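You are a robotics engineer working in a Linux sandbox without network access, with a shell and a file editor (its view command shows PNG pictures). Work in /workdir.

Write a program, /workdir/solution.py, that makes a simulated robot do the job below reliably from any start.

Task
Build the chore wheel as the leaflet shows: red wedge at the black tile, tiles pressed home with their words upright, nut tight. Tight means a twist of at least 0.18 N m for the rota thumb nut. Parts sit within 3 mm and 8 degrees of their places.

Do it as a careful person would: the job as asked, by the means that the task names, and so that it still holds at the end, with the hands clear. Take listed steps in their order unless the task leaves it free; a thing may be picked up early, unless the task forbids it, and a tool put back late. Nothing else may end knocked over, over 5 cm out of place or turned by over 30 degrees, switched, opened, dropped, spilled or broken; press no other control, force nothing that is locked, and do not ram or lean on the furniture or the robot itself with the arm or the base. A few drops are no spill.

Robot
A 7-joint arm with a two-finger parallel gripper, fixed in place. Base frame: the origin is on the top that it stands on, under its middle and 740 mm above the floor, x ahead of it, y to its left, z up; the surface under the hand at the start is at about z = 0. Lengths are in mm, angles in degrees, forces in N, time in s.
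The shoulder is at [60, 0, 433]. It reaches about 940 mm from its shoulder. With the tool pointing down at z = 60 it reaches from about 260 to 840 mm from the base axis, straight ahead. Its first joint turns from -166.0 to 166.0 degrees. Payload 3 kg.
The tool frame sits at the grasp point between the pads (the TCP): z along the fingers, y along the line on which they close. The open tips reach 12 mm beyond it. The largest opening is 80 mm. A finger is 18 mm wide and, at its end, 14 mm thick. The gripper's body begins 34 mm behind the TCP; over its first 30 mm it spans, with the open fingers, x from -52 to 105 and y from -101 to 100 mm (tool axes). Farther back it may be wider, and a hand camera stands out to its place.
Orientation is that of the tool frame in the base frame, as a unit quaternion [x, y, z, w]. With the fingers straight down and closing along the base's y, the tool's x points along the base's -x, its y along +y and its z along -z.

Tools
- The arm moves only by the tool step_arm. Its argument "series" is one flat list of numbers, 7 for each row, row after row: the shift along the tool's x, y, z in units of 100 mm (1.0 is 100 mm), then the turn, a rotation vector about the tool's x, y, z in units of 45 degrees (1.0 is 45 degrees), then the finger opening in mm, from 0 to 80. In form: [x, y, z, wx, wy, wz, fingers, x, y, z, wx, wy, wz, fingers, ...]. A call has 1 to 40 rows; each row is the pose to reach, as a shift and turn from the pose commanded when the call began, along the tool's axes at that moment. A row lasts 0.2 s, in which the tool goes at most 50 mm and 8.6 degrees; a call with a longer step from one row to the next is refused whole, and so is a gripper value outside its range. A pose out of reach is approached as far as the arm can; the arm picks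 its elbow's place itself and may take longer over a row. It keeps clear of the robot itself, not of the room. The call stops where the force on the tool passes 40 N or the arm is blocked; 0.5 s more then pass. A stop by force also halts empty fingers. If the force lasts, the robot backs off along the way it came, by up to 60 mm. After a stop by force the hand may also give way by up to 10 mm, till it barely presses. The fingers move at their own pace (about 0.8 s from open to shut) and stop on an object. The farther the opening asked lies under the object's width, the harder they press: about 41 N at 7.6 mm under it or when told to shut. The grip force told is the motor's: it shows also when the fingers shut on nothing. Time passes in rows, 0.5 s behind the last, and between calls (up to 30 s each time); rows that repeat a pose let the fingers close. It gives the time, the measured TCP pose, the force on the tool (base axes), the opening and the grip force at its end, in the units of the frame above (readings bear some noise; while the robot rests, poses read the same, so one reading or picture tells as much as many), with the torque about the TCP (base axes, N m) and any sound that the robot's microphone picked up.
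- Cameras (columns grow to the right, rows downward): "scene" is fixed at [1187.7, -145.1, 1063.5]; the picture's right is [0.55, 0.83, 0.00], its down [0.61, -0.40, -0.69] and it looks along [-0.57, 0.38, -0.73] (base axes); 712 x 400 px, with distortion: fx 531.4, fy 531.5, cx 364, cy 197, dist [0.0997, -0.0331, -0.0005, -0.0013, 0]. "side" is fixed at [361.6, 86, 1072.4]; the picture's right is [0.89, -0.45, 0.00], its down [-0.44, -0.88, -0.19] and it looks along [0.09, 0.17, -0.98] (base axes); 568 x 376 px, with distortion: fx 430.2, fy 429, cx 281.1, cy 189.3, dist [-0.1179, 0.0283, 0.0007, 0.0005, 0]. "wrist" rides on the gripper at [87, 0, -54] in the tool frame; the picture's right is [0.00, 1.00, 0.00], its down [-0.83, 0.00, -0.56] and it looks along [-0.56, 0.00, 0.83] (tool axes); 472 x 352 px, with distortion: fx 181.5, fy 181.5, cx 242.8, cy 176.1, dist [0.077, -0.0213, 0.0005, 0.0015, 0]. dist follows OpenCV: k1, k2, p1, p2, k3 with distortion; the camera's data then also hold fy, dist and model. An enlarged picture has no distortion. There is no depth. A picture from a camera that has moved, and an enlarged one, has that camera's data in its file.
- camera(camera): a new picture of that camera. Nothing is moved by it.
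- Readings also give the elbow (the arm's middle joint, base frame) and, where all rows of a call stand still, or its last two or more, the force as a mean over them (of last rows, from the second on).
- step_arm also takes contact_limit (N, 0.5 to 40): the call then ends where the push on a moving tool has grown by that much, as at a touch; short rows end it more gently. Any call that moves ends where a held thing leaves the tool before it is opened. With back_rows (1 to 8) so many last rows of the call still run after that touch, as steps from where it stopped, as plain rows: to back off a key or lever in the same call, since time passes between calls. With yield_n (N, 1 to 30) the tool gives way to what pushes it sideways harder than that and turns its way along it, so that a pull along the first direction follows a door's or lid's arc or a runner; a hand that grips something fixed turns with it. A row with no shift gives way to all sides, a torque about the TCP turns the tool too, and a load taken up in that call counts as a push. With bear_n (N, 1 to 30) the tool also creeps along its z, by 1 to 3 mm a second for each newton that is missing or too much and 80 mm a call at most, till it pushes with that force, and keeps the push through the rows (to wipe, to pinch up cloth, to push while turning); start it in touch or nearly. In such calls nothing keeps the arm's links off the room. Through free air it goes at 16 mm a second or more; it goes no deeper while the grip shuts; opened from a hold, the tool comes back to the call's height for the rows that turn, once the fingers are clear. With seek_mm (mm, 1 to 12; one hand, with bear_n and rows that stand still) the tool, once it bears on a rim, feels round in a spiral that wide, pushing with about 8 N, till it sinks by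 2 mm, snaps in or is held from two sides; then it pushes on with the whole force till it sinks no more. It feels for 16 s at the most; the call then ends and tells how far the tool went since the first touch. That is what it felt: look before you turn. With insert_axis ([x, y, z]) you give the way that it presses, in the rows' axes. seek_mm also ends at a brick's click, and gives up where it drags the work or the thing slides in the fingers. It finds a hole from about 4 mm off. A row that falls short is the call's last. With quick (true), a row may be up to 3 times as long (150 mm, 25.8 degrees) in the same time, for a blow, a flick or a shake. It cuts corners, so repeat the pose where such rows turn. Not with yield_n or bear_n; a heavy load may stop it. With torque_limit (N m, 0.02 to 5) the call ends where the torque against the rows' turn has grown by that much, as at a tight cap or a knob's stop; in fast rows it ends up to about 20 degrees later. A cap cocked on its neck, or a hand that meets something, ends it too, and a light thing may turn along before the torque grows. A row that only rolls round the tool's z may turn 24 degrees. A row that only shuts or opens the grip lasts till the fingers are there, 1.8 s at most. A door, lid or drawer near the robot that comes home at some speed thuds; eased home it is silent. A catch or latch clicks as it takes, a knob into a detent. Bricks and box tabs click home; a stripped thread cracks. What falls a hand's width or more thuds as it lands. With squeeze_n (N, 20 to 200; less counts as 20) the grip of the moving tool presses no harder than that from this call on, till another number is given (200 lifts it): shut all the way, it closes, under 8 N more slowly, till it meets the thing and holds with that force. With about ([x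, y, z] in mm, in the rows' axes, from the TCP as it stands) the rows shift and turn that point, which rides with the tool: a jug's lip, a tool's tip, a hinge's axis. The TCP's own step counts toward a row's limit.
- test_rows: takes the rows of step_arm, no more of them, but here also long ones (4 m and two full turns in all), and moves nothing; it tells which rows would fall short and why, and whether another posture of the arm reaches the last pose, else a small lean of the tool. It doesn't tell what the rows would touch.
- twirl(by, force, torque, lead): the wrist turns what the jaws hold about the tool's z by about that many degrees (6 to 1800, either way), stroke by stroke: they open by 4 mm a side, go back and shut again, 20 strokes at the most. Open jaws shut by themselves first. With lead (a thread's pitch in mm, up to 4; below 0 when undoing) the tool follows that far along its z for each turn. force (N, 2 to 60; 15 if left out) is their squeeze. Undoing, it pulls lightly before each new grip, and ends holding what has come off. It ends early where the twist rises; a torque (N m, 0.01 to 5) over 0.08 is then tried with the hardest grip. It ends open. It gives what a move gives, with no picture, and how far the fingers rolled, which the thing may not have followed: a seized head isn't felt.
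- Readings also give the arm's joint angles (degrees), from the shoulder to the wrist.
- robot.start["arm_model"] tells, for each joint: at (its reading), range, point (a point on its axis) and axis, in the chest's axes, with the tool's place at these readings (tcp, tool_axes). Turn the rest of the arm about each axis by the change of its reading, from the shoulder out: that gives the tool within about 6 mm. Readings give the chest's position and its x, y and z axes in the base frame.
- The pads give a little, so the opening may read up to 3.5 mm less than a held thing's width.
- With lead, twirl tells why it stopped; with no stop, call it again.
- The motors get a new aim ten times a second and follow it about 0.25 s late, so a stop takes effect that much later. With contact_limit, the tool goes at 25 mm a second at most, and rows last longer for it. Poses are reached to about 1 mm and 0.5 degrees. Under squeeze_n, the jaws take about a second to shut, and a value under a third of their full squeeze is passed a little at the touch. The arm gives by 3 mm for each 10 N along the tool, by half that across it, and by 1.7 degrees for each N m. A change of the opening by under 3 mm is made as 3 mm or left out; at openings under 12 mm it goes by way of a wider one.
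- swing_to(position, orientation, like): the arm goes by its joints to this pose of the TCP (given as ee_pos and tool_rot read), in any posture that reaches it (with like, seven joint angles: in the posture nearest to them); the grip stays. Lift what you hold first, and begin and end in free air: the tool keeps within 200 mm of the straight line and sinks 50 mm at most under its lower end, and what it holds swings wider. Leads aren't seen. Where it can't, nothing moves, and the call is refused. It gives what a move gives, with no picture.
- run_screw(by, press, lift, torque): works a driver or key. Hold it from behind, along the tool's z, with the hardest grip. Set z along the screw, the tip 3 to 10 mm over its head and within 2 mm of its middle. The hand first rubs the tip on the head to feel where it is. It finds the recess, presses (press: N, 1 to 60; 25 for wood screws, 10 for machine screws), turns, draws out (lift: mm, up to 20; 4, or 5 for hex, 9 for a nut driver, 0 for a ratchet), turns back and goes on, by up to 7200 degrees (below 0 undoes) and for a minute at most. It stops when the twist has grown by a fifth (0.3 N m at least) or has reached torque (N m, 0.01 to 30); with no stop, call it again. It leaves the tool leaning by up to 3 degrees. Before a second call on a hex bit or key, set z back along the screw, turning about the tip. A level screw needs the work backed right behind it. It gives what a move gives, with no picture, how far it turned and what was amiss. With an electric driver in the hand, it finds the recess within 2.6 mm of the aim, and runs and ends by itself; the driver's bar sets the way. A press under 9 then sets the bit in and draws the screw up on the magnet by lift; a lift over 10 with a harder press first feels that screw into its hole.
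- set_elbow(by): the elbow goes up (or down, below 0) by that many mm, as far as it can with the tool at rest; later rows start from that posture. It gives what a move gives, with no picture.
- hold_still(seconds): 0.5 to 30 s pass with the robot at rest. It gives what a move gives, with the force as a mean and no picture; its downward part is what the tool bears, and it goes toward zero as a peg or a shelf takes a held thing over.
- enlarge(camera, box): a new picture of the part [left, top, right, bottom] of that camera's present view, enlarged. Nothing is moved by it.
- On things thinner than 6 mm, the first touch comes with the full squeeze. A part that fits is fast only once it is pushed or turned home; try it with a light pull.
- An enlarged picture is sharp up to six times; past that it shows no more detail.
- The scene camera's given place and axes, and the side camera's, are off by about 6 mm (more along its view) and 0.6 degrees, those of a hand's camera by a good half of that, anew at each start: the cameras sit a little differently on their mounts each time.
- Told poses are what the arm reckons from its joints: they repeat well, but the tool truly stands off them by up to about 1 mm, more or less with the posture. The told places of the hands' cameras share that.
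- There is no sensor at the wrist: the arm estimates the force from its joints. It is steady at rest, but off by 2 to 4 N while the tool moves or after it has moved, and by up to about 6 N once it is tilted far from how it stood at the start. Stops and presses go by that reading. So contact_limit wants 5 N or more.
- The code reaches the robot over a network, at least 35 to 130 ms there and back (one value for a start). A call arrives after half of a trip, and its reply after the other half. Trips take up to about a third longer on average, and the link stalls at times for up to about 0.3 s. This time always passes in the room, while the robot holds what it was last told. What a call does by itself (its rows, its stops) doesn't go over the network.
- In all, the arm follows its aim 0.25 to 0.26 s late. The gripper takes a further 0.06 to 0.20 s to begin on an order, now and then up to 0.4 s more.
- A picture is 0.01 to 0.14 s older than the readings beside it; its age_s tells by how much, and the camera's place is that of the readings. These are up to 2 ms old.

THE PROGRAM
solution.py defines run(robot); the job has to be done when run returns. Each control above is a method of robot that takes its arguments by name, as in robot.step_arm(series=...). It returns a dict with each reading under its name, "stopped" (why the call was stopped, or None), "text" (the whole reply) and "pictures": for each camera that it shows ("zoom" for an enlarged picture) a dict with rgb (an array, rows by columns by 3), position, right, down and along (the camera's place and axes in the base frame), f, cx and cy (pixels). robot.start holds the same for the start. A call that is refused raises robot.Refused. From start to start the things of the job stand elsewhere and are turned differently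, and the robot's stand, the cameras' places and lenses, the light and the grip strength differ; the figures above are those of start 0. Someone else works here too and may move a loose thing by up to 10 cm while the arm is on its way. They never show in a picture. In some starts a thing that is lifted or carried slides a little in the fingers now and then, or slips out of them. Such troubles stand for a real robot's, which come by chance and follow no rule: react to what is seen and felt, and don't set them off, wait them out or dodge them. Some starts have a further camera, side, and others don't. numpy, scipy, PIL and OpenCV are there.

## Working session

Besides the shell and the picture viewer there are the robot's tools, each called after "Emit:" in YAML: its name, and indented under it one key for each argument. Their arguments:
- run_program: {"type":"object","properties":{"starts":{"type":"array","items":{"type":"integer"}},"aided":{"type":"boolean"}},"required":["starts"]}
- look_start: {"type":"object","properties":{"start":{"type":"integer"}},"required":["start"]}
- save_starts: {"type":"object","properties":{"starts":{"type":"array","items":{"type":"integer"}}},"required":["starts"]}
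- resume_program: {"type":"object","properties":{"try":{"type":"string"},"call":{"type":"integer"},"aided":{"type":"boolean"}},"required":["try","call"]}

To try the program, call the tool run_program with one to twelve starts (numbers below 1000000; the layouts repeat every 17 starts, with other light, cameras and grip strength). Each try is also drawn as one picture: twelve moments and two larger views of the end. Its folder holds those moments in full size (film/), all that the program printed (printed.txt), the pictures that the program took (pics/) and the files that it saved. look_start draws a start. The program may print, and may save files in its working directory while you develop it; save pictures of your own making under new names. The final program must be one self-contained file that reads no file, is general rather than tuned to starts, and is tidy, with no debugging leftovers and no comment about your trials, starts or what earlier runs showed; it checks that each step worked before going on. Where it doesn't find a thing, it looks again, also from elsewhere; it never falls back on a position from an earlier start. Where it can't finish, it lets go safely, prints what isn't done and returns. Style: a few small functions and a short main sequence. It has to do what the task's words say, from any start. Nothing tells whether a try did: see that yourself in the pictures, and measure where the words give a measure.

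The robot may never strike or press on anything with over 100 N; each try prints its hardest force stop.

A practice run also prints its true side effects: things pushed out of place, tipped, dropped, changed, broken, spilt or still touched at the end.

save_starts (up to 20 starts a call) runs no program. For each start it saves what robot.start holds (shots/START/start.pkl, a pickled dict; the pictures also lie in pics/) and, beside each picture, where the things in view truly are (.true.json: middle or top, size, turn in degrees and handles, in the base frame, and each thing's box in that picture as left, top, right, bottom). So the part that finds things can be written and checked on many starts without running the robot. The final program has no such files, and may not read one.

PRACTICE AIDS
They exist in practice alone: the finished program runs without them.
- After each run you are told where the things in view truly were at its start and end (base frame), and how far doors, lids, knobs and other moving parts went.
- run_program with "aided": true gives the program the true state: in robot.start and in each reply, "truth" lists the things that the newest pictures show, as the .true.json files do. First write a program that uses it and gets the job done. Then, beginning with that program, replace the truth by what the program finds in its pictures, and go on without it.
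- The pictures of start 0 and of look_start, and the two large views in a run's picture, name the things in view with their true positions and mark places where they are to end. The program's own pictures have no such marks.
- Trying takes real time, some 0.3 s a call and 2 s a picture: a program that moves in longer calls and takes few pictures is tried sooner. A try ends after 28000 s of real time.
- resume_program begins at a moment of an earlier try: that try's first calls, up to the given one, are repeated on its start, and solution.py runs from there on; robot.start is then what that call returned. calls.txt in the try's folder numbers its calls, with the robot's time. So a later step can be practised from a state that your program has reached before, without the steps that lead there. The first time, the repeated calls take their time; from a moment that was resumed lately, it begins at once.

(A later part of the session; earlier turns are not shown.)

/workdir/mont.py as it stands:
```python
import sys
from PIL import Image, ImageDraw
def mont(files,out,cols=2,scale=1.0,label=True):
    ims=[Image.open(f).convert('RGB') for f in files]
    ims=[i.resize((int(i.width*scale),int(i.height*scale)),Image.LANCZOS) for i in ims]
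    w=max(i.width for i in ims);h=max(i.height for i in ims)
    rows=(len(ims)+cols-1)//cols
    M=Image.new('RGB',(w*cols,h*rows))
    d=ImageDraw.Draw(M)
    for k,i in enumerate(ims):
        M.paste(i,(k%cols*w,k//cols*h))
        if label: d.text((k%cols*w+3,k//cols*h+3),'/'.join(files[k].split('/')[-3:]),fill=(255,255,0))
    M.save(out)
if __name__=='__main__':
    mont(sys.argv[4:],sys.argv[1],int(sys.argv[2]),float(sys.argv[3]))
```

```bash
cd /workdir; cat > t2.py <<'E'
import pickle,json,glob,numpy as np
for s in range(17):
    st=pickle.load(open(f'shots/{s}/start.pkl','rb'))
    print(s,st['chest position'],st['chest axes'][0],st['tool_rot'],st['arm_model']['point'][0],st['arm_model']['range'][0],st['arm_model']['range'][6], st['pictures']['scene']['position'], st['pictures']['side']['position'])
E
python3 t2.py; python3 mont.py pics/c.png 2 1.3 shots/{12,13,15,16}/pics/000_scene.png
```

```text
0 [-0.1, 0.1, 433.0] [1.0, -0.0004, 0.0] [0.0, 1.0, 0.0, 0.0] [60.0, 0.0, 0.0] [-164.0, 164.0] [-209.0, 119.0] [1187.7 -145.1 1063.5] [ 361.6   86.  1072.4]
1 [0.2, -0.2, 432.9] [1.0, -0.0004, 0.0] [0.001, 1.0, -0.001, 0.0] [60.0, 0.0, 0.0] [-164.0, 164.0] [-209.0, 119.0] [1036.   113.2  677.9] [ 213.2  424.4 1075.3]
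2 [-0.0, -0.1, 433.1] [1.0, -0.0004, 0.0] [0.0, 1.0, 0.0, 0.0] [60.0, 0.0, 0.0] [-164.0, 164.0] [-209.0, 119.0] [1116.7  -51.  1164.5] [ 263.6   61.2 1066.6]
3 [0.1, -0.0, 432.9] [1.0, -0.0004, 0.0] [0.001, 1.0, 0.0, 0.0] [60.0, 0.0, 0.0] [-164.0, 164.0] [-209.0, 119.0] [1042.3  -41.8  677.4] [ 431.6  550.5 1027.6]
4 [-0.0, -0.1, 433.0] [1.0, 0.0, 0.0] [0.0, 1.0, -0.001, 0.0] [60.0, 0.0, 0.0] [-164.0, 164.0] [-209.0, 119.0] [1053.8  -97.7  690.8] [ 522.5  177.4 1080.4]
5 [-0.1, -0.0, 433.1] [1.0, 0.0, 0.0] [0.0, 1.0, 0.0, 0.0] [60.0, 0.0, 0.0] [-164.0, 164.0] [-209.0, 119.0] [1100.3   43.2  698.9] [ 417.9  -15.7 1052.1]
6 [0.1, 0.1, 432.8] [1.0, -0.0004, 0.0] [0.0, 1.0, 0.0, 0.0] [60.0, 0.0, 0.0] [-164.0, 164.0] [-209.0, 119.0] [980.2  20.3 728.8] [ 392.8  122.6 1081.8]
7 [0.0, -0.1, 433.2] [1.0, -0.0004, 0.0] [0.0, 1.0, 0.0, 0.0] [60.0, 0.0, 0.0] [-164.0, 164.0] [-209.0, 119.0] [922.4 -46.5 846.3] [ 377.1  410.2 1064.7]
8 [-0.0, 0.0, 433.0] [1.0, -0.0004, 0.0] [0.001, 1.0, 0.0, 0.0] [60.0, 0.0, 0.0] [-164.0, 164.0] [-209.0, 119.0] [1114.    75.8  613.6] [ 512.1   43.3 1047.2]
9 [-0.1, -0.1, 433.0] [1.0, -0.0004, 0.0] [0.002, 1.0, -0.001, 0.0] [60.0, 0.0, 0.0] [-164.0, 164.0] [-209.0, 119.0] [954.6  65.4 766.4] [ 273.6  476.9 1056.9]
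10 [0.0, 0.1, 433.0] [1.0, 0.0, 0.0] [0.0, 1.0, 0.0, -0.001] [60.0, 0.0, 0.0] [-164.0, 164.0] [-209.0, 119.0] [1161.8  345.   610.8] [1001.4 -232.2  611. ]
11 [0.1, 0.0, 432.9] [1.0, 0.0, 0.0] [0.001, 1.0, 0.001, -0.001] [60.0, 0.0, 0.0] [-164.0, 164.0] [-209.0, 119.0] [ 893.  -158.2  826.8] [ 383.   517.7 1052.5]
12 [-0.1, -0.0, 432.9] [1.0, 0.0004, 0.0] [0.0, 1.0, 0.0, 0.0] [60.0, 0.0, 0.0] [-164.0, 164.0] [-209.0, 119.0] [ -33.1 -812.9  851.3] [ 329.7 -683.9 1355.5]
13 [-0.1, -0.1, 433.1] [1.0, -0.0004, 0.0] [0.0, 1.0, 0.0, 0.001] [60.0, 0.0, 0.0] [-164.0, 164.0] [-209.0, 119.0] [-312.   854.8 1108.6] [ 559.9   73.2 1040.5]
14 [-0.1, -0.2, 432.9] [1.0, -0.0004, 0.0] [0.001, 1.0, 0.001, 0.0] [60.0, 0.0, 0.0] [-164.0, 164.0] [-209.0, 119.0] [998.8  18.3 800.4] [ 448.3  185.7 1079.5]
15 [-0.0, 0.3, 433.0] [1.0, 0.0, 0.0] [0.0, 1.0, 0.0, 0.0] [60.0, 0.0, 0.0] [-164.0, 164.0] [-209.0, 119.0] [ -436.  -1244.5   866.5] [-135.  -411.5 1038.6]
16 [-0.1, 0.1, 433.0] [1.0, 0.0, 0.0] [0.0, 1.0, 0.0, 0.0] [60.0, 0.0, 0.0] [-164.0, 164.0] [-209.0, 119.0] [  45.7 -986.4  643.9] [ 349.8 -270.5 1080. ]
```

View /workdir/pics/c.png

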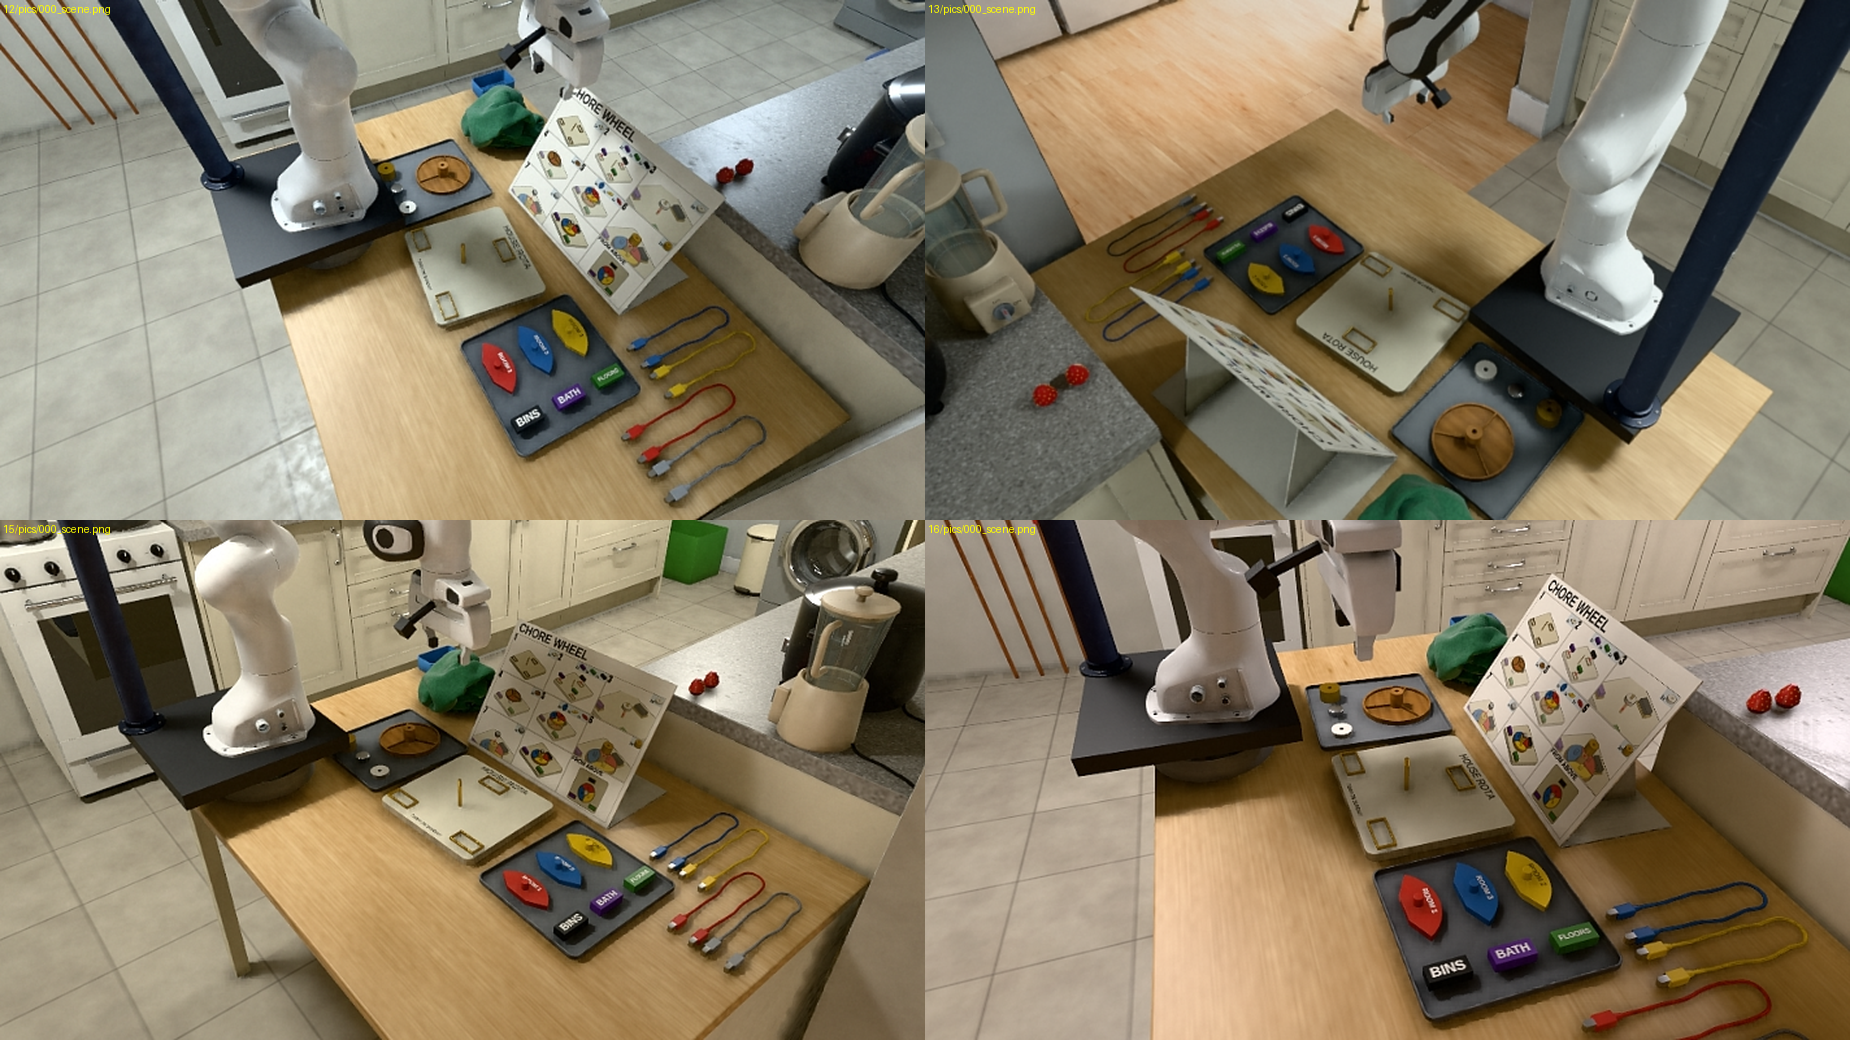

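```bash
cd /workdir; cat > cam.py <<'E'
import numpy as np, cv2, json, pickle
from PIL import Image
def load(path):
    d=json.load(open(path[:-4]+'.json')); d={k:(np.array(v) if isinstance(v,list) else v) for k,v in d.items()}
    d['rgb']=np.array(Image.open(path).convert('RGB')); return d
def proj(p,P):
    P=np.asarray(P,float); R=np.array([p['right'],p['down'],p['along']])
    c=(P-p['position'])@R.T; x=c[...,0]/c[...,2]; y=c[...,1]/c[...,2]
    if 'dist' in p:
        k1,k2,p1,p2,k3=p['dist']; r2=x*x+y*y; g=1+k1*r2+k2*r2*r2+k3*r2**3
        x,y=x*g+2*p1*x*y+p2*(r2+2*x*x), y*g+p1*(r2+2*y*y)+2*p2*x*y
    return np.stack([p['f']*x+p['cx'],p.get('fy',p['f'])*y+p['cy']],-1)
def ortho(p,c,half,z,res=1.0):
    n=int(2*half/res); g=(np.arange(n)-(n-1)/2)*res
    X,Y=np.meshgrid(c[0]+g,c[1]-g); uv=proj(p,np.stack([X,Y,np.full_like(X,z)],-1)).astype(np.float32)
    return cv2.remap(p['rgb'],uv[...,0],uv[...,1],cv2.INTER_CUBIC)
E
cat > t3.py <<'E'
from cam import *
ims=[]
for s,c in [(3,'side'),(12,'side'),(13,'scene'),(16,'scene'),(12,'scene'),(7,'scene')]:
    p=load(f'shots/{s}/pics/000_{c}.png'); im=ortho(p,(0,0),280,100).copy()
    for v in range(-250,251,50):
        col=(255,255,0) if v==0 else (0,160,255)
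        for w in range(-250,251,50): cv2.circle(im,(280+v,280-w),1,col,-1)
    ims.append(im)
Image.fromarray(np.vstack([np.hstack(ims[:3]),np.hstack(ims[3:])])).save('pics/a.png')
E
python3 t3.py
cat > solution.py <<'E'
import numpy as np, time
from scipy.spatial.transform import Rotation as Rot
def pose(r): return np.array(r['ee_pos']), Rot.from_quat(r['tool_rot']).as_matrix()
def down(yaw,lean=0):
    return (Rot.from_euler('z',yaw,degrees=True)*Rot.from_euler('y',180+lean,degrees=True)).as_matrix()
def row(r,p,R,w):
    p0,R0=pose(r)
    return list(R0.T@(np.array(p)-p0)/100)+list(Rot.from_matrix(R0.T@R).as_rotvec(degrees=True)/45)+[w]
def run(robot):
    r=robot.start
    print([m for m in dir(robot) if not m.startswith('_')])
    t=time.time()
    r=robot.step_arm(series=[0,0,-.1,0,0,0,80])
    print(r['text'],list(r.keys()),list(r['pictures']),time.time()-t)
    t=time.time()
    c=robot.camera(camera='wrist'); print(c['text'],list(c.keys()),time.time()-t)
    t=time.time()
    c=robot.enlarge(camera='wrist',box=[100,100,218,188]); print(c['text'],list(c.keys()),time.time()-t)
    for xy in [(188,-23),(188,45),(188,113),(235,-30),(315,45)]:
      az=np.degrees(np.arctan2(xy[1],xy[0]-60))
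      for lean in [0,15,25,35]:
        for yaw in [0]:
            R=down(yaw,lean)
            t=robot.test_rows(series=row(r,[xy[0]+100,xy[1],200],R,80)+row(r,[xy[0],xy[1],18],R,80))
            print(xy,lean,yaw,t['text'])
    print(t)
E
```

```text
(no output)
```

View /workdir/pics/a.png

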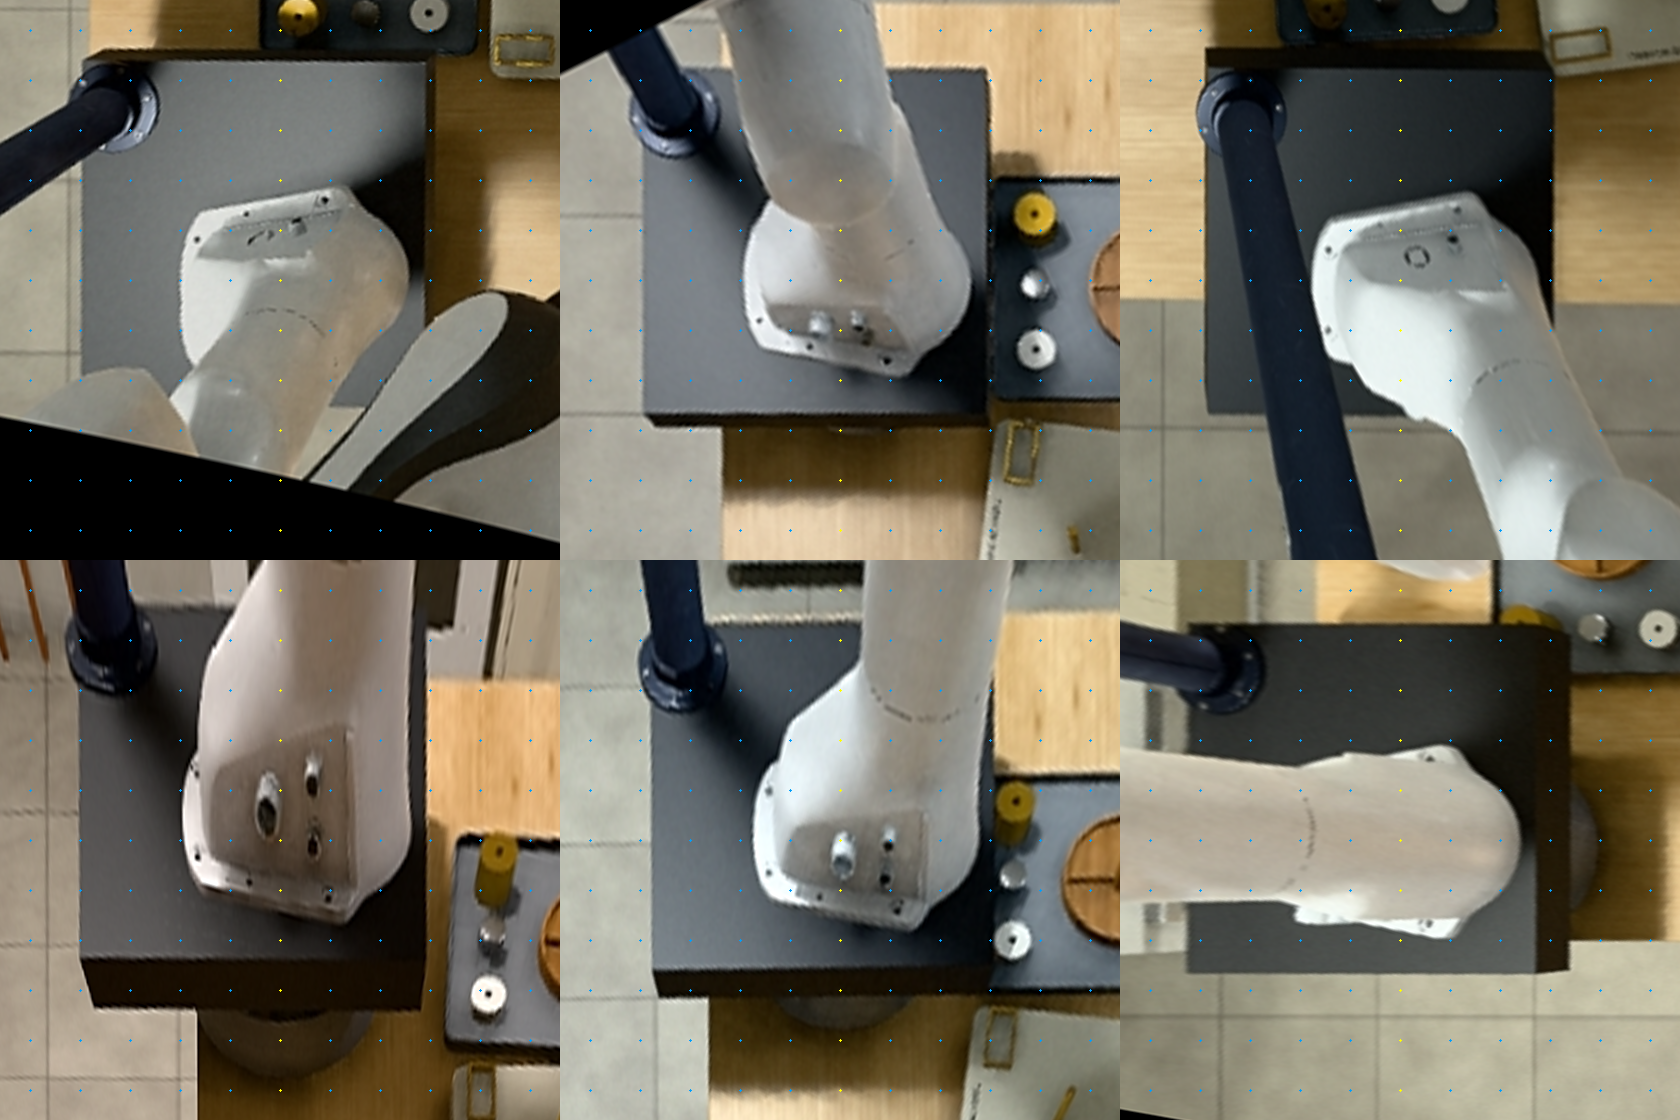

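Emit:
run_program:
  starts: [12]
  aided: true

```text
start 12: the program ran to its end; ended at 2 s after 23 calls; force stops 0; side effects: none; picture: runs/003_start12/film.png
truly, at the start (base frame, mm): rota board middle [251.0, -242.0, 41.0], turned -97.0 degrees; nylon spacer middle [188.0, -23.0, 9.0], turned 90.0 degrees; rota disc middle [315.0, 45.0, 23.0], turned -90.0 degrees; hub cap middle [188.0, 113.0, 17.0], turned 90.0 degrees; red room wedge middle [184.0, -486.0, 17.0], turned -90.0 degrees; yellow room wedge middle [346.0, -486.0, 17.0], turned -90.0 degrees; blue room wedge middle [265.0, -486.0, 17.0], turned -90.0 degrees; rota thumb nut middle [188.0, 45.0, 12.0], turned 90.0 degrees; black bins tile middle [179.0, -596.0, 13.0], turned 0.0 degrees; green floors tile middle [351.0, -596.0, 13.0], turned 0.0 degrees; purple bath tile middle [265.0, -596.0, 13.0], turned 0.0 degrees; chore wheel leaflet middle [543.0, -284.0, 133.0], turned -87.0 degrees; hulled strawberry middle [740.0, -400.0, 187.0], turned 90.0 degrees; green t-shirt middle [538.0, 129.0, 46.0], its own corners (two of the hem, then the upper outer ends) [[637.0, 87.0, 2.0], [605.0, 105.0, 2.0], [635.0, 169.0, 31.0], [634.0, 155.0, 4.0]], the middle of its top edge [480.0, 151.0, 79.0], 12% lying open; hulled strawberry middle [790.0, -400.0, 187.0], turned 90.0 degrees
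truly, at the end (base frame, mm): rota board middle [251.0, -242.0, 41.0], turned -97.0 degrees; nylon spacer middle [188.0, -23.0, 9.0], turned 90.0 degrees; rota disc middle [315.0, 45.0, 23.0], turned -90.0 degrees; hub cap middle [188.0, 113.0, 17.0], turned 90.0 degrees; red room wedge middle [184.0, -486.0, 17.0], turned -90.0 degrees; yellow room wedge middle [346.0, -486.0, 17.0], turned -90.0 degrees; blue room wedge middle [265.0, -486.0, 17.0], turned -90.0 degrees; rota thumb nut middle [188.0, 45.0, 12.0], turned 90.0 degrees; black bins tile middle [179.0, -596.0, 13.0], turned 0.0 degrees; green floors tile middle [351.0, -596.0, 13.0], turned 0.0 degrees; purple bath tile middle [265.0, -596.0, 13.0], turned 0.0 degrees; chore wheel leaflet middle [543.0, -284.0, 133.0], turned -87.0 degrees; hulled strawberry middle [740.0, -400.0, 187.0], turned 90.0 degrees; hulled strawberry middle [790.0, -400.0, 187.0], turned 90.0 degrees; green t-shirt middle [538.0, 129.0, 46.0], its own corners (two of the hem, then the upper outer ends) [[637.0, 87.0, 2.0], [605.0, 105.0, 2.0], [635.0, 169.0, 31.0], [634.0, 155.0, 4.0]], the middle of its top edge [480.0, 151.0, 79.0], 12% lying open
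 row is in reach
(315, 45) 25 0 every row is in reach
(315, 45) 35 0 every row is in reach
{'stopped': None, 'text': 'every row is in reach', 'every row is in reach': '', 'truth': [{'name': 'rota board', 'centre': [251.0, -242.0, 41.0], 'size': [264.0, 244.0, 82.0], 'yaw': -97.0, 'tilt': 0, 'foot_top_z': [0.0, 82.0]}, {'name': 'nylon spacer', 'centre': [188.0, -23.0, 9.0], 'size': [40.0, 40.0, 10.0], 'yaw': 90.0, 'tilt': 0, 'foot_top_z': [4.0, 14.0]}, {'name': 'rota disc', 'centre': [315.0, 45.0, 23.0], 'size': [140.0, 140.0, 38.0], 'yaw': -90.0, 'tilt': 0, 'foot_top_z': [4.0, 42.0]}, {'name': 'hub cap', 'centre': [188.0, 113.0, 17.0], 'size': [43.0, 43.0, 26.0], 'yaw': 90.0, 'tilt': 0, 'foot_top_z': [4.0, 30.0]}, {'name': 'red room wedge', 'centre': [184.0, -486.0, 17.0], 'size': [112.0, 50.0, 26.0], 'yaw': -90.0, 'tilt': 0, 'foot_top_z': [4.0, 30.0]}, {'name': 'yellow room wedge', 'centre': [346.0, -486.0, 17.0], 'size': [112.0, 50.0, 26.0], 'yaw': -90.0, 'tilt': 0, 'foot_top_z': [4.0, 30.0]}, {'name': 'blue room wedge', 'centre': [265.0, -486.0, 17.0], 'size': [112.0, 50.0, 26.0], 'yaw': -90.0, 'tilt': 0, 'foot_top_z': [4.0, 30.0]}, {'name': 'rota thumb nut', 'centre': [188.0, 45.0, 12.0], 'size': [30.0, 30.0, 16.0], 'yaw': 90.0, 'tilt': 0, 'foot_top_z': [4.0, 20.0]}, {'name': 'black bins tile', 'centre': [179.0, -596.0, 13.0], 'size': [56.0, 24.0, 18.0], 'yaw': 0.0, 'tilt': 0, 'foot_top_z': [4.0, 22.0]}, {'name': 'green floors tile', 'centre': [351.0, -596.0, 13.0], 'size': [56.0, 24.0, 18.0], 'yaw': 0.0, 'tilt': 0, 'foot_top_z': [4.0, 22.0]}, {'name': 'purple bath tile', 'centre': [265.0, -596.0, 13.0], 'size': [56.0, 24.0, 18.0], 'yaw': 0.0, 'tilt': 0, 'foot_top_z': [4.0, 22.0]}, {'name': 'chore wheel leaflet', 'centre': [543.0, -284.0, 133.0], 'size': [420.0, 193.0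, 265.0], 'yaw': -87.0, 'tilt': 0, 'foot_top_z': [0.0, 265.0]}, {'name': 'hulled strawberry', 'centre': [740.0, -400.0, 187.0], 'size': [32.0, 32.0, 34.0], 'yaw': 90.0, 'tilt': 0, 'foot_top_z': [170.0, 204.0]}, {'name': 'hulled strawberry', 'centre': [790.0, -400.0, 187.0], 'size': [32.0, 32.0, 34.0], 'yaw': 90.0, 'tilt': 0, 'foot_top_z': [170.0, 204.0]}, {'name': 'green t-shirt', 'centre': [538.0, 129.0, 46.0], 'corners': [[451.0, 44.0, 68.0], [634.0, 27.0, 15.0], [619.0, 224.0, 5.0], [493.0, 246.0, 10.0]], 'top_z': 141.0, 'own_corners': [[637.0, 87.0, 2.0], [605.0, 105.0, 2.0], [635.0, 169.0, 31.0], [634.0, 155.0, 4.0]], 'lies_open': 0.12, 'neck': [480.0, 151.0, 79.0]}], 'pictures': {}}
```

```bash
cd /workdir; d=$(ls -d runs/* | tail -1); cat $d/printed.txt | cut -c1-600; ls $d/pics; head $d/calls.txt
```

```text
['Refused', 'start']
clock: 0.8
ee_pos: [453.0, -172.1, 369.8]
tool_rot: [0.0, 1.0, 0.0, 0.0]
force: [0.3, 1.6, 0.0]
wrist_torque: [-0.17, 0.09, -0.2]
width: 80.1
grasp_force: 0.1
joint angles: [10.4, -18.9, -33.7, 145.3, -13.3, 51.3, -13.4]
elbow: [32.0, -52.1, 753.9]
joints allow a turn about the tool's z of: [140.0, -230.0]
chest position: [-0.1, -0.0, 432.9]
chest axes: [[1.0, 0.0, 0.0], [0.0, 1.0, 0.0], [0.0, 0.0, 1.0]] ['stopped', 'text', 'clock', 'ee_pos', 'tool_rot', 'force', 'wrist_torque', 'width', 'grasp_force', 'joint angles', 'elbow', "joints allow a turn about the tool's z of", 'chest position', 'chest axes', 'truth', 'pictures'] [] 0.5828542709350586
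taken ['stopped', 'text', 'taken', 'truth', 'pictures'] 0.5662105083465576
4.03 times; it has an f, cx and cy of its own ['stopped', 'text', '4.03 times; it has an f, cx and cy of its own', 'truth', 'pictures'] 0.31333208084106445
(188, -23) 0 0 would fall short: row 1, 2 (row 1: joint 4 at its end (1 is at the shoulder); short by 43.0 mm and 0.0 degrees; no clear posture reaches the last pose from here)
(188, -23) 15 0 would fall short: row 2 (row 2: the arm would meet the robot's body; short by 108.0 mm and 0.0 degrees; no clear posture reaches the last pose from here; it does with the tool turned by [0.0, 30.0, 0.0] degrees about the base axes)
(188, -23) 25 0 would fall short: row 2 (row 2: the arm would meet the robot's body; short by 79.0 mm and 0.0 degrees; no clear posture reaches the last pose from here; it does with the tool turned by [-19.0, 21.0, 9.0] degrees about the base axes)
(188, -23) 35 0 would fall short: row 2 (row 2: the arm would meet the robot's body; short by 45.0 mm and 0.0 degrees; no clear posture reaches the last pose from here; it does with the tool turned by [-9.0, 11.0, 6.0] degrees about the base axes)
(188, 45) 0 0 would fall short: row 1, 2 (row 1: joint 4 at its end (1 is at the shoulder); short by 58.0 mm and 0.0 degrees; no clear posture reaches the last pose from here)
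(188, 45) 15 0 would fall short: row 2 (row 2: the arm would meet the robot's body; short by 104.0 mm and 0.0 degrees; no clear posture reaches the last pose from here; it does with the tool turned by [-20.0, 21.0, 5.0] degrees about the base axes)
(188, 45) 25 0 would fall short: row 2 (row 2: the arm would meet the robot's body; short by 77.0 mm and 0.0 degrees; no clear posture reaches the last pose from here; it does with the tool turned by [-19.0, 21.0, 9.0] degrees about the base axes)
(188, 45) 35 0 would fall short: row 2 (row 2: the arm would meet the robot's body; short by 40.0 mm and 0.0 degrees; no clear posture reaches the last pose from here; it does with the tool turned by [-9.0, 11.0, 6.0] degrees about the base axes)
(188, 113) 0 0 would fall short: row 1, 2 (row 1: the arm would meet the robot's body; short by 72.0 mm and 0.0 degrees; no clear posture reaches the last pose from here; it does with the tool turned by [0.0, 30.0, 0.0] degrees about the base axes)
(188, 113) 15 0 would fall short: row 2 (row 2: the arm would meet the robot's body; short by 17.0 mm and 0.0 degrees; no clear posture reaches the last pose from here; it does with the tool turned by [0.0, 15.0, 0.0] degrees about the base axes)
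(188, 113) 25 0 every row is in reach
(188, 113) 35 0 every row is in reach
(235, -30) 0 0 would fall short: row 2 (row 2: the arm would meet the robot's body; short by 49.0 mm and 0.0 degrees; no clear posture reaches the last pose from here; it does with the tool turned by [0.0, 15.0, 0.0] degrees about the base axes)
(235, -30) 15 0 every row is in reach
(235, -30) 25 0 every row is in reach
(235, -30) 35 0 every row is in reach
(315, 45) 0 0 every row is in reach
(315, 45) 15 0 every row is in reach
(315, 45) 25 0 every row is in reach
(315, 45) 35 0 every row is in reach
{'stopped': None, 'text': 'every row is in reach', 'every row is in reach': '', 'truth': [{'name': 'rota board', 'centre': [251.0, -242.0, 41.0], 'size': [264.0, 244.0, 82.0], 'yaw': -97.0, 'tilt': 0, 'foot_top_z': [0.0, 82.0]}, {'name': 'nylon spacer', 'centre': [188.0, -23.0, 9.0], 'size': [40.0, 40.0, 10.0], 'yaw': 90.0, 'tilt': 0, 'foot_top_z': [4.0, 14.0]}, {'name': 'rota disc', 'centre': [315.0, 45.0, 23.0], 'size': [140.0, 140.0, 38.0], 'yaw': -90.0, 'tilt': 0, 'foot_top_z': [4.0, 42.0]}, {'name': 'hub cap', 'centre': [188.0, 113.0, 17.0], 'size': [43.0, 43.0, 26.0], 'yaw': 90.0, 'tilt'
000_scene.json
000_scene.png
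000_side.json
000_side.png
000_wrist.json
000_wrist.png
002_wrist.json
002_wrist.png
003_zoom.json
003_zoom.png
1 0.8 s step_arm
2 0.8 s camera
3 0.9 s enlarge
4 1.0 s test_rows
5 1.0 s test_rows
6 1.1 s test_rows
7 1.1 s test_rows
8 1.2 s test_rows
9 1.3 s test_rows
10 1.3 s test_rows
```

```bash
cd /workdir; cat > base.txt <<'E'
import numpy as np, time, cv2
from scipy.spatial.transform import Rotation as Rot
np.set_printoptions(precision=2,suppress=True,linewidth=200)
AX=np.array([60.,0])
def ori(yaw,lean=0,side=0):
    return Rot.from_euler('ZYX',[yaw,180+lean,side],degrees=True).as_matrix()
class Arm:
    def __init__(s,robot):
        s.rb=robot; s.w=80; s.take(robot.start)
    def take(s,r):
        s.r=r; s.p=np.array(r['ee_pos']); s.R=Rot.from_quat(r['tool_rot']).as_matrix(); return r
    def row(s,p,R,w=None):
        return list(s.R.T@(np.array(p)-s.p)/100)+list(Rot.from_matrix(s.R.T@R).as_rotvec(degrees=True)/45)+[s.w if w is None else w]
    def state(s):
        y=s.R[:,1]; yaw=np.degrees(np.arctan2(-y[0],y[1]))
        est=np.degrees(np.arctan2(s.p[1],s.p[0]-60))-s.r['joint angles'][6]
        yaw=est+(yaw-est+180)%360-180
        M=ori(yaw).T@s.R
        return yaw,np.degrees(np.arctan2(M[0,2],M[2,2]))
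    def go(s,p,yaw,lean=0,w=None,step=35,**kw):
        if w is not None: s.w=w
        p=np.array(p,float); y0,l0=s.state(); p0=s.p.copy()
        az=np.degrees(np.arctan2(p[1],p[0]-60)); yaw=az+45+(yaw-az-45+180)%360-180
        n=int(max(np.linalg.norm(p-p0)/step,np.hypot(yaw-y0,lean-l0)/7))+1
        P=[(p0+(p-p0)*t,ori(y0+(yaw-y0)*t,l0+(lean-l0)*t)) for t in np.arange(1,n+1)/n]
        while P:
            Q,P=P[:20],P[20:]
            s.take(s.rb.step_arm(series=sum([s.row(*q) for q in Q],[]),**kw))
            if s.r['stopped']: print('STOP',s.r['stopped']); break
        return s.r
    def zoom(s,cam,P,half):
        p=s.rb.start['pictures'][cam] if cam!='wrist' else s.rb.camera(camera='wrist')['pictures']['wrist']
        u=proj(p,P); h,w=p['rgb'].shape[:2]; hh=half*h/w
        return s.rb.enlarge(camera=cam,box=[int(max(0,u[0]-half)),int(max(0,u[1]-hh)),int(min(w,u[0]+half)),int(min(h,u[1]+hh))])['pictures']['zoom']
def proj(p,P):
    P=np.asarray(P,float); R=np.array([p['right'],p['down'],p['along']])
    c=(P-p['position'])@R.T; x=c[...,0]/c[...,2]; y=c[...,1]/c[...,2]
    if 'dist' in p:
        k1,k2,p1,p2,k3=p['dist']; r2=x*x+y*y; g=1+k1*r2+k2*r2*r2+k3*r2**3
        x,y=x*g+2*p1*x*y+p2*(r2+2*x*x), y*g+p1*(r2+2*y*y)+2*p2*x*y
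    return np.stack([p['f']*x+p['cx'],p.get('fy',p['f'])*y+p['cy']],-1)
E
cat base.txt > solution.py; cat >> solution.py <<'E'
def run(robot):
    a=Arm(robot); T={t['name']:t for t in robot.start['truth']}
    # hand pictures
    a.go([600,100,250],0)
    c=np.array(robot.start['pictures']['scene']['position'])
    az=np.degrees(np.arctan2(c[1]-100,c[0]-600))
    el=np.degrees(np.arctan2(c[2]-200,np.hypot(c[1]-100,c[0]-600)))
    for yaw in [az+90,az,az+180]:
        a.go([600,100,150],yaw); print(a.p,a.state(),a.r['joint angles'])
        a.zoom('scene',a.p+[0,0,50],110)
    a.go([600,100,150],az+180,w=30)
    a.zoom('scene',a.p+[0,0,30],60)
    a.go([600,100,150],az+90,w=30)
    a.zoom('scene',a.p+[0,0,30],60)
    a.go([600,100,150],0,w=80)
    for n,z,yaws in [('black bins tile',60,[0,90]),('blue room wedge',70,[0,90]),('rota board',130,[0,90]),('rota disc',110,[90])]:
        c=np.array(T[n]['centre'])
        for yaw in yaws:
            a.go([c[0],c[1],130],yaw); a.go([c[0],c[1],z],yaw); print(n,a.p,a.state(),a.r['joint angles'])
            a.zoom('wrist',c,100 if 'board' not in n else 150)
            a.go([c[0],c[1],150],yaw)
    for n in ['nylon spacer','rota thumb nut','hub cap']:
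        c=np.array(T[n]['centre'])
        a.go([c[0],c[1]+90,110],90,10); print(n,a.p,a.state(),a.r['joint angles'])
        a.zoom('wrist',c,50)
E
```

```text
(no output)
```

Emit:
run_program:
  starts: [10]
  aided: true

```text
start 10: the program ran to its end; ended at 62 s after 57 calls; force stops 0; side effects: none; picture: runs/004_start10/film.png
truly, at the start (base frame, mm): rota board middle [390.0, 320.0, 41.0], turned 0.0 degrees; nylon spacer middle [173.0, 238.0, 9.0], turned 180.0 degrees; rota disc middle [105.0, 365.0, 23.0], turned 0.0 degrees; hub cap middle [37.0, 238.0, 17.0], turned -180.0 degrees; red room wedge middle [629.0, 238.0, 17.0], turned 1.0 degrees; yellow room wedge middle [626.0, 400.0, 17.0], turned 1.0 degrees; blue room wedge middle [628.0, 319.0, 17.0], turned 1.0 degrees; rota thumb nut middle [105.0, 238.0, 12.0], turned -180.0 degrees; black bins tile middle [739.0, 235.0, 13.0], turned 91.0 degrees; green floors tile middle [736.0, 407.0, 13.0], turned 91.0 degrees; purple bath tile middle [738.0, 321.0, 13.0], turned 91.0 degrees; grey piece tray middle [668.0, 320.0, 6.0], turned 1.0 degrees
truly, at the end (base frame, mm): rota board middle [390.0, 320.0, 41.0], turned 0.0 degrees; nylon spacer middle [173.0, 238.0, 9.0], turned 180.0 degrees; rota disc middle [105.0, 365.0, 23.0], turned 0.0 degrees; hub cap middle [37.0, 238.0, 17.0], turned -180.0 degrees; red room wedge middle [629.0, 238.0, 17.0], turned 1.0 degrees; yellow room wedge middle [626.0, 400.0, 17.0], turned 1.0 degrees; blue room wedge middle [628.0, 319.0, 17.0], turned 1.0 degrees; rota thumb nut middle [105.0, 238.0, 12.0], turned -180.0 degrees; black bins tile middle [739.0, 235.0, 13.0], turned 91.0 degrees; green floors tile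 middle [736.0, 407.0, 13.0], turned 91.0 degrees; purple bath tile middle [738.0, 321.0, 13.0], turned 91.0 degrees; grey disc tray middle [105.0, 320.0, 6.0], turned 0.0 degrees; green t-shirt middle [21.0, 588.0, 46.0], its own corners (two of the hem, then the upper outer ends) [[64.0, 687.0, 2.0], [45.0, 655.0, 2.0], [-19.0, 685.0, 31.0], [-5.0, 685.0, 4.0]], the middle of its top edge [0.0, 530.0, 79.0], 12% lying open; peg tub middle [-163.0, 660.0, 20.0], turned 0.0 degrees; chore wheel leaflet middle [374.0, 600.0, 133.0], turned -5.0 degrees
[601.2 100.5 150.6] (np.float64(113.57320181337082), np.float64(0.3502294209513713)) [-6.3, 30.0, 15.2, 125.7, -18.0, 26.1, -90.4]
[599.5 100.  149.8] (np.float64(23.429567555397682), np.float64(-0.3832143715736064)) [11.6, 28.7, -1.0, 126.6, 1.7, 24.4, -14.2]
[600.3  99.5 150. ] (np.float64(203.76549465094683), np.float64(-0.11208681462903072)) [-24.8, 34.7, 32.6, 124.2, -36.6, 30.8, -168.4]
black bins tile [738.8 234.4  60.1] (np.float64(0.0006875459163779851), np.float64(-0.3437777709351415)) [22.3, 62.5, -4.0, 77.4, 5.6, 40.1, 16.1]
black bins tile [738.2 236.   59.8] (np.float64(89.9198744196134), np.float64(-0.24267275486278098)) [11.3, 63.3, 10.0, 76.4, -13.1, 41.7, -64.2]
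blue room wedge [627.8 319.6  69.2] (np.float64(0.1139034040049296), np.float64(0.34354825595060606)) [33.8, 51.5, -4.5, 98.1, 7.5, 30.8, 24.4]
blue room wedge [628.3 318.7  69.3] (np.float64(89.51393255394623), np.float64(-0.24277388015364065)) [19.0, 52.1, 10.4, 98.0, -15.4, 31.2, -50.9]
rota board [389.2 320.9 129.4] (np.float64(0.34400179069487535), np.float64(0.22952520037467777)) [48.2, 23.5, -3.0, 142.8, 5.1, 14.0, 40.1]
rota board [389.6 319.6 129.9] (np.float64(89.5137596519113), np.float64(-0.162078386692065)) [29.9, 24.0, 10.9, 142.7, -17.8, 14.3, -32.3]
rota disc [105.4 365.1 110.2] (np.float64(90.08098342045855), np.float64(7.0167092985348775e-15)) [73.2, 21.2, 3.1, 156.7, -27.6, 2.3, 13.6]
nylon spacer [172.2 326.8 109.5] (np.float64(89.88405576185346), np.float64(9.978719915638349)) [60.5, 19.5, 7.0, 155.6, -22.3, 15.5, -0.7]
rota thumb nut [105.3 328.4 110. ] (np.float64(89.86643722703622), np.float64(9.904135948916887)) [68.7, 18.6, 8.9, 158.0, -22.5, 14.2, 9.8]
hub cap [ 36.5 327.9 110.1] (np.float64(90.25614825628668), np.float64(9.897709572928791)) [74.9, 18.8, 13.5, 158.5, -20.1, 14.0, 17.9]
```

```bash
cd /workdir; d=$(ls -d runs/* | tail -1); ls $d/pics/*zoom.png; python3 mont.py pics/a.png 2 1.2 $(ls $d/pics/*zoom.png | head -5);  python3 mont.py pics/b.png 4 1 $(ls $d/pics/*zoom.png | tail -n +6)
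```

```text
runs/004_start10/pics/004_zoom.png
runs/004_start10/pics/006_zoom.png
runs/004_start10/pics/010_zoom.png
runs/004_start10/pics/012_zoom.png
runs/004_start10/pics/015_zoom.png
runs/004_start10/pics/021_zoom.png
runs/004_start10/pics/027_zoom.png
runs/004_start10/pics/033_zoom.png
runs/004_start10/pics/039_zoom.png
runs/004_start10/pics/045_zoom.png
runs/004_start10/pics/051_zoom.png
runs/004_start10/pics/056_zoom.png
runs/004_start10/pics/061_zoom.png
runs/004_start10/pics/064_zoom.png
runs/004_start10/pics/067_zoom.png
```

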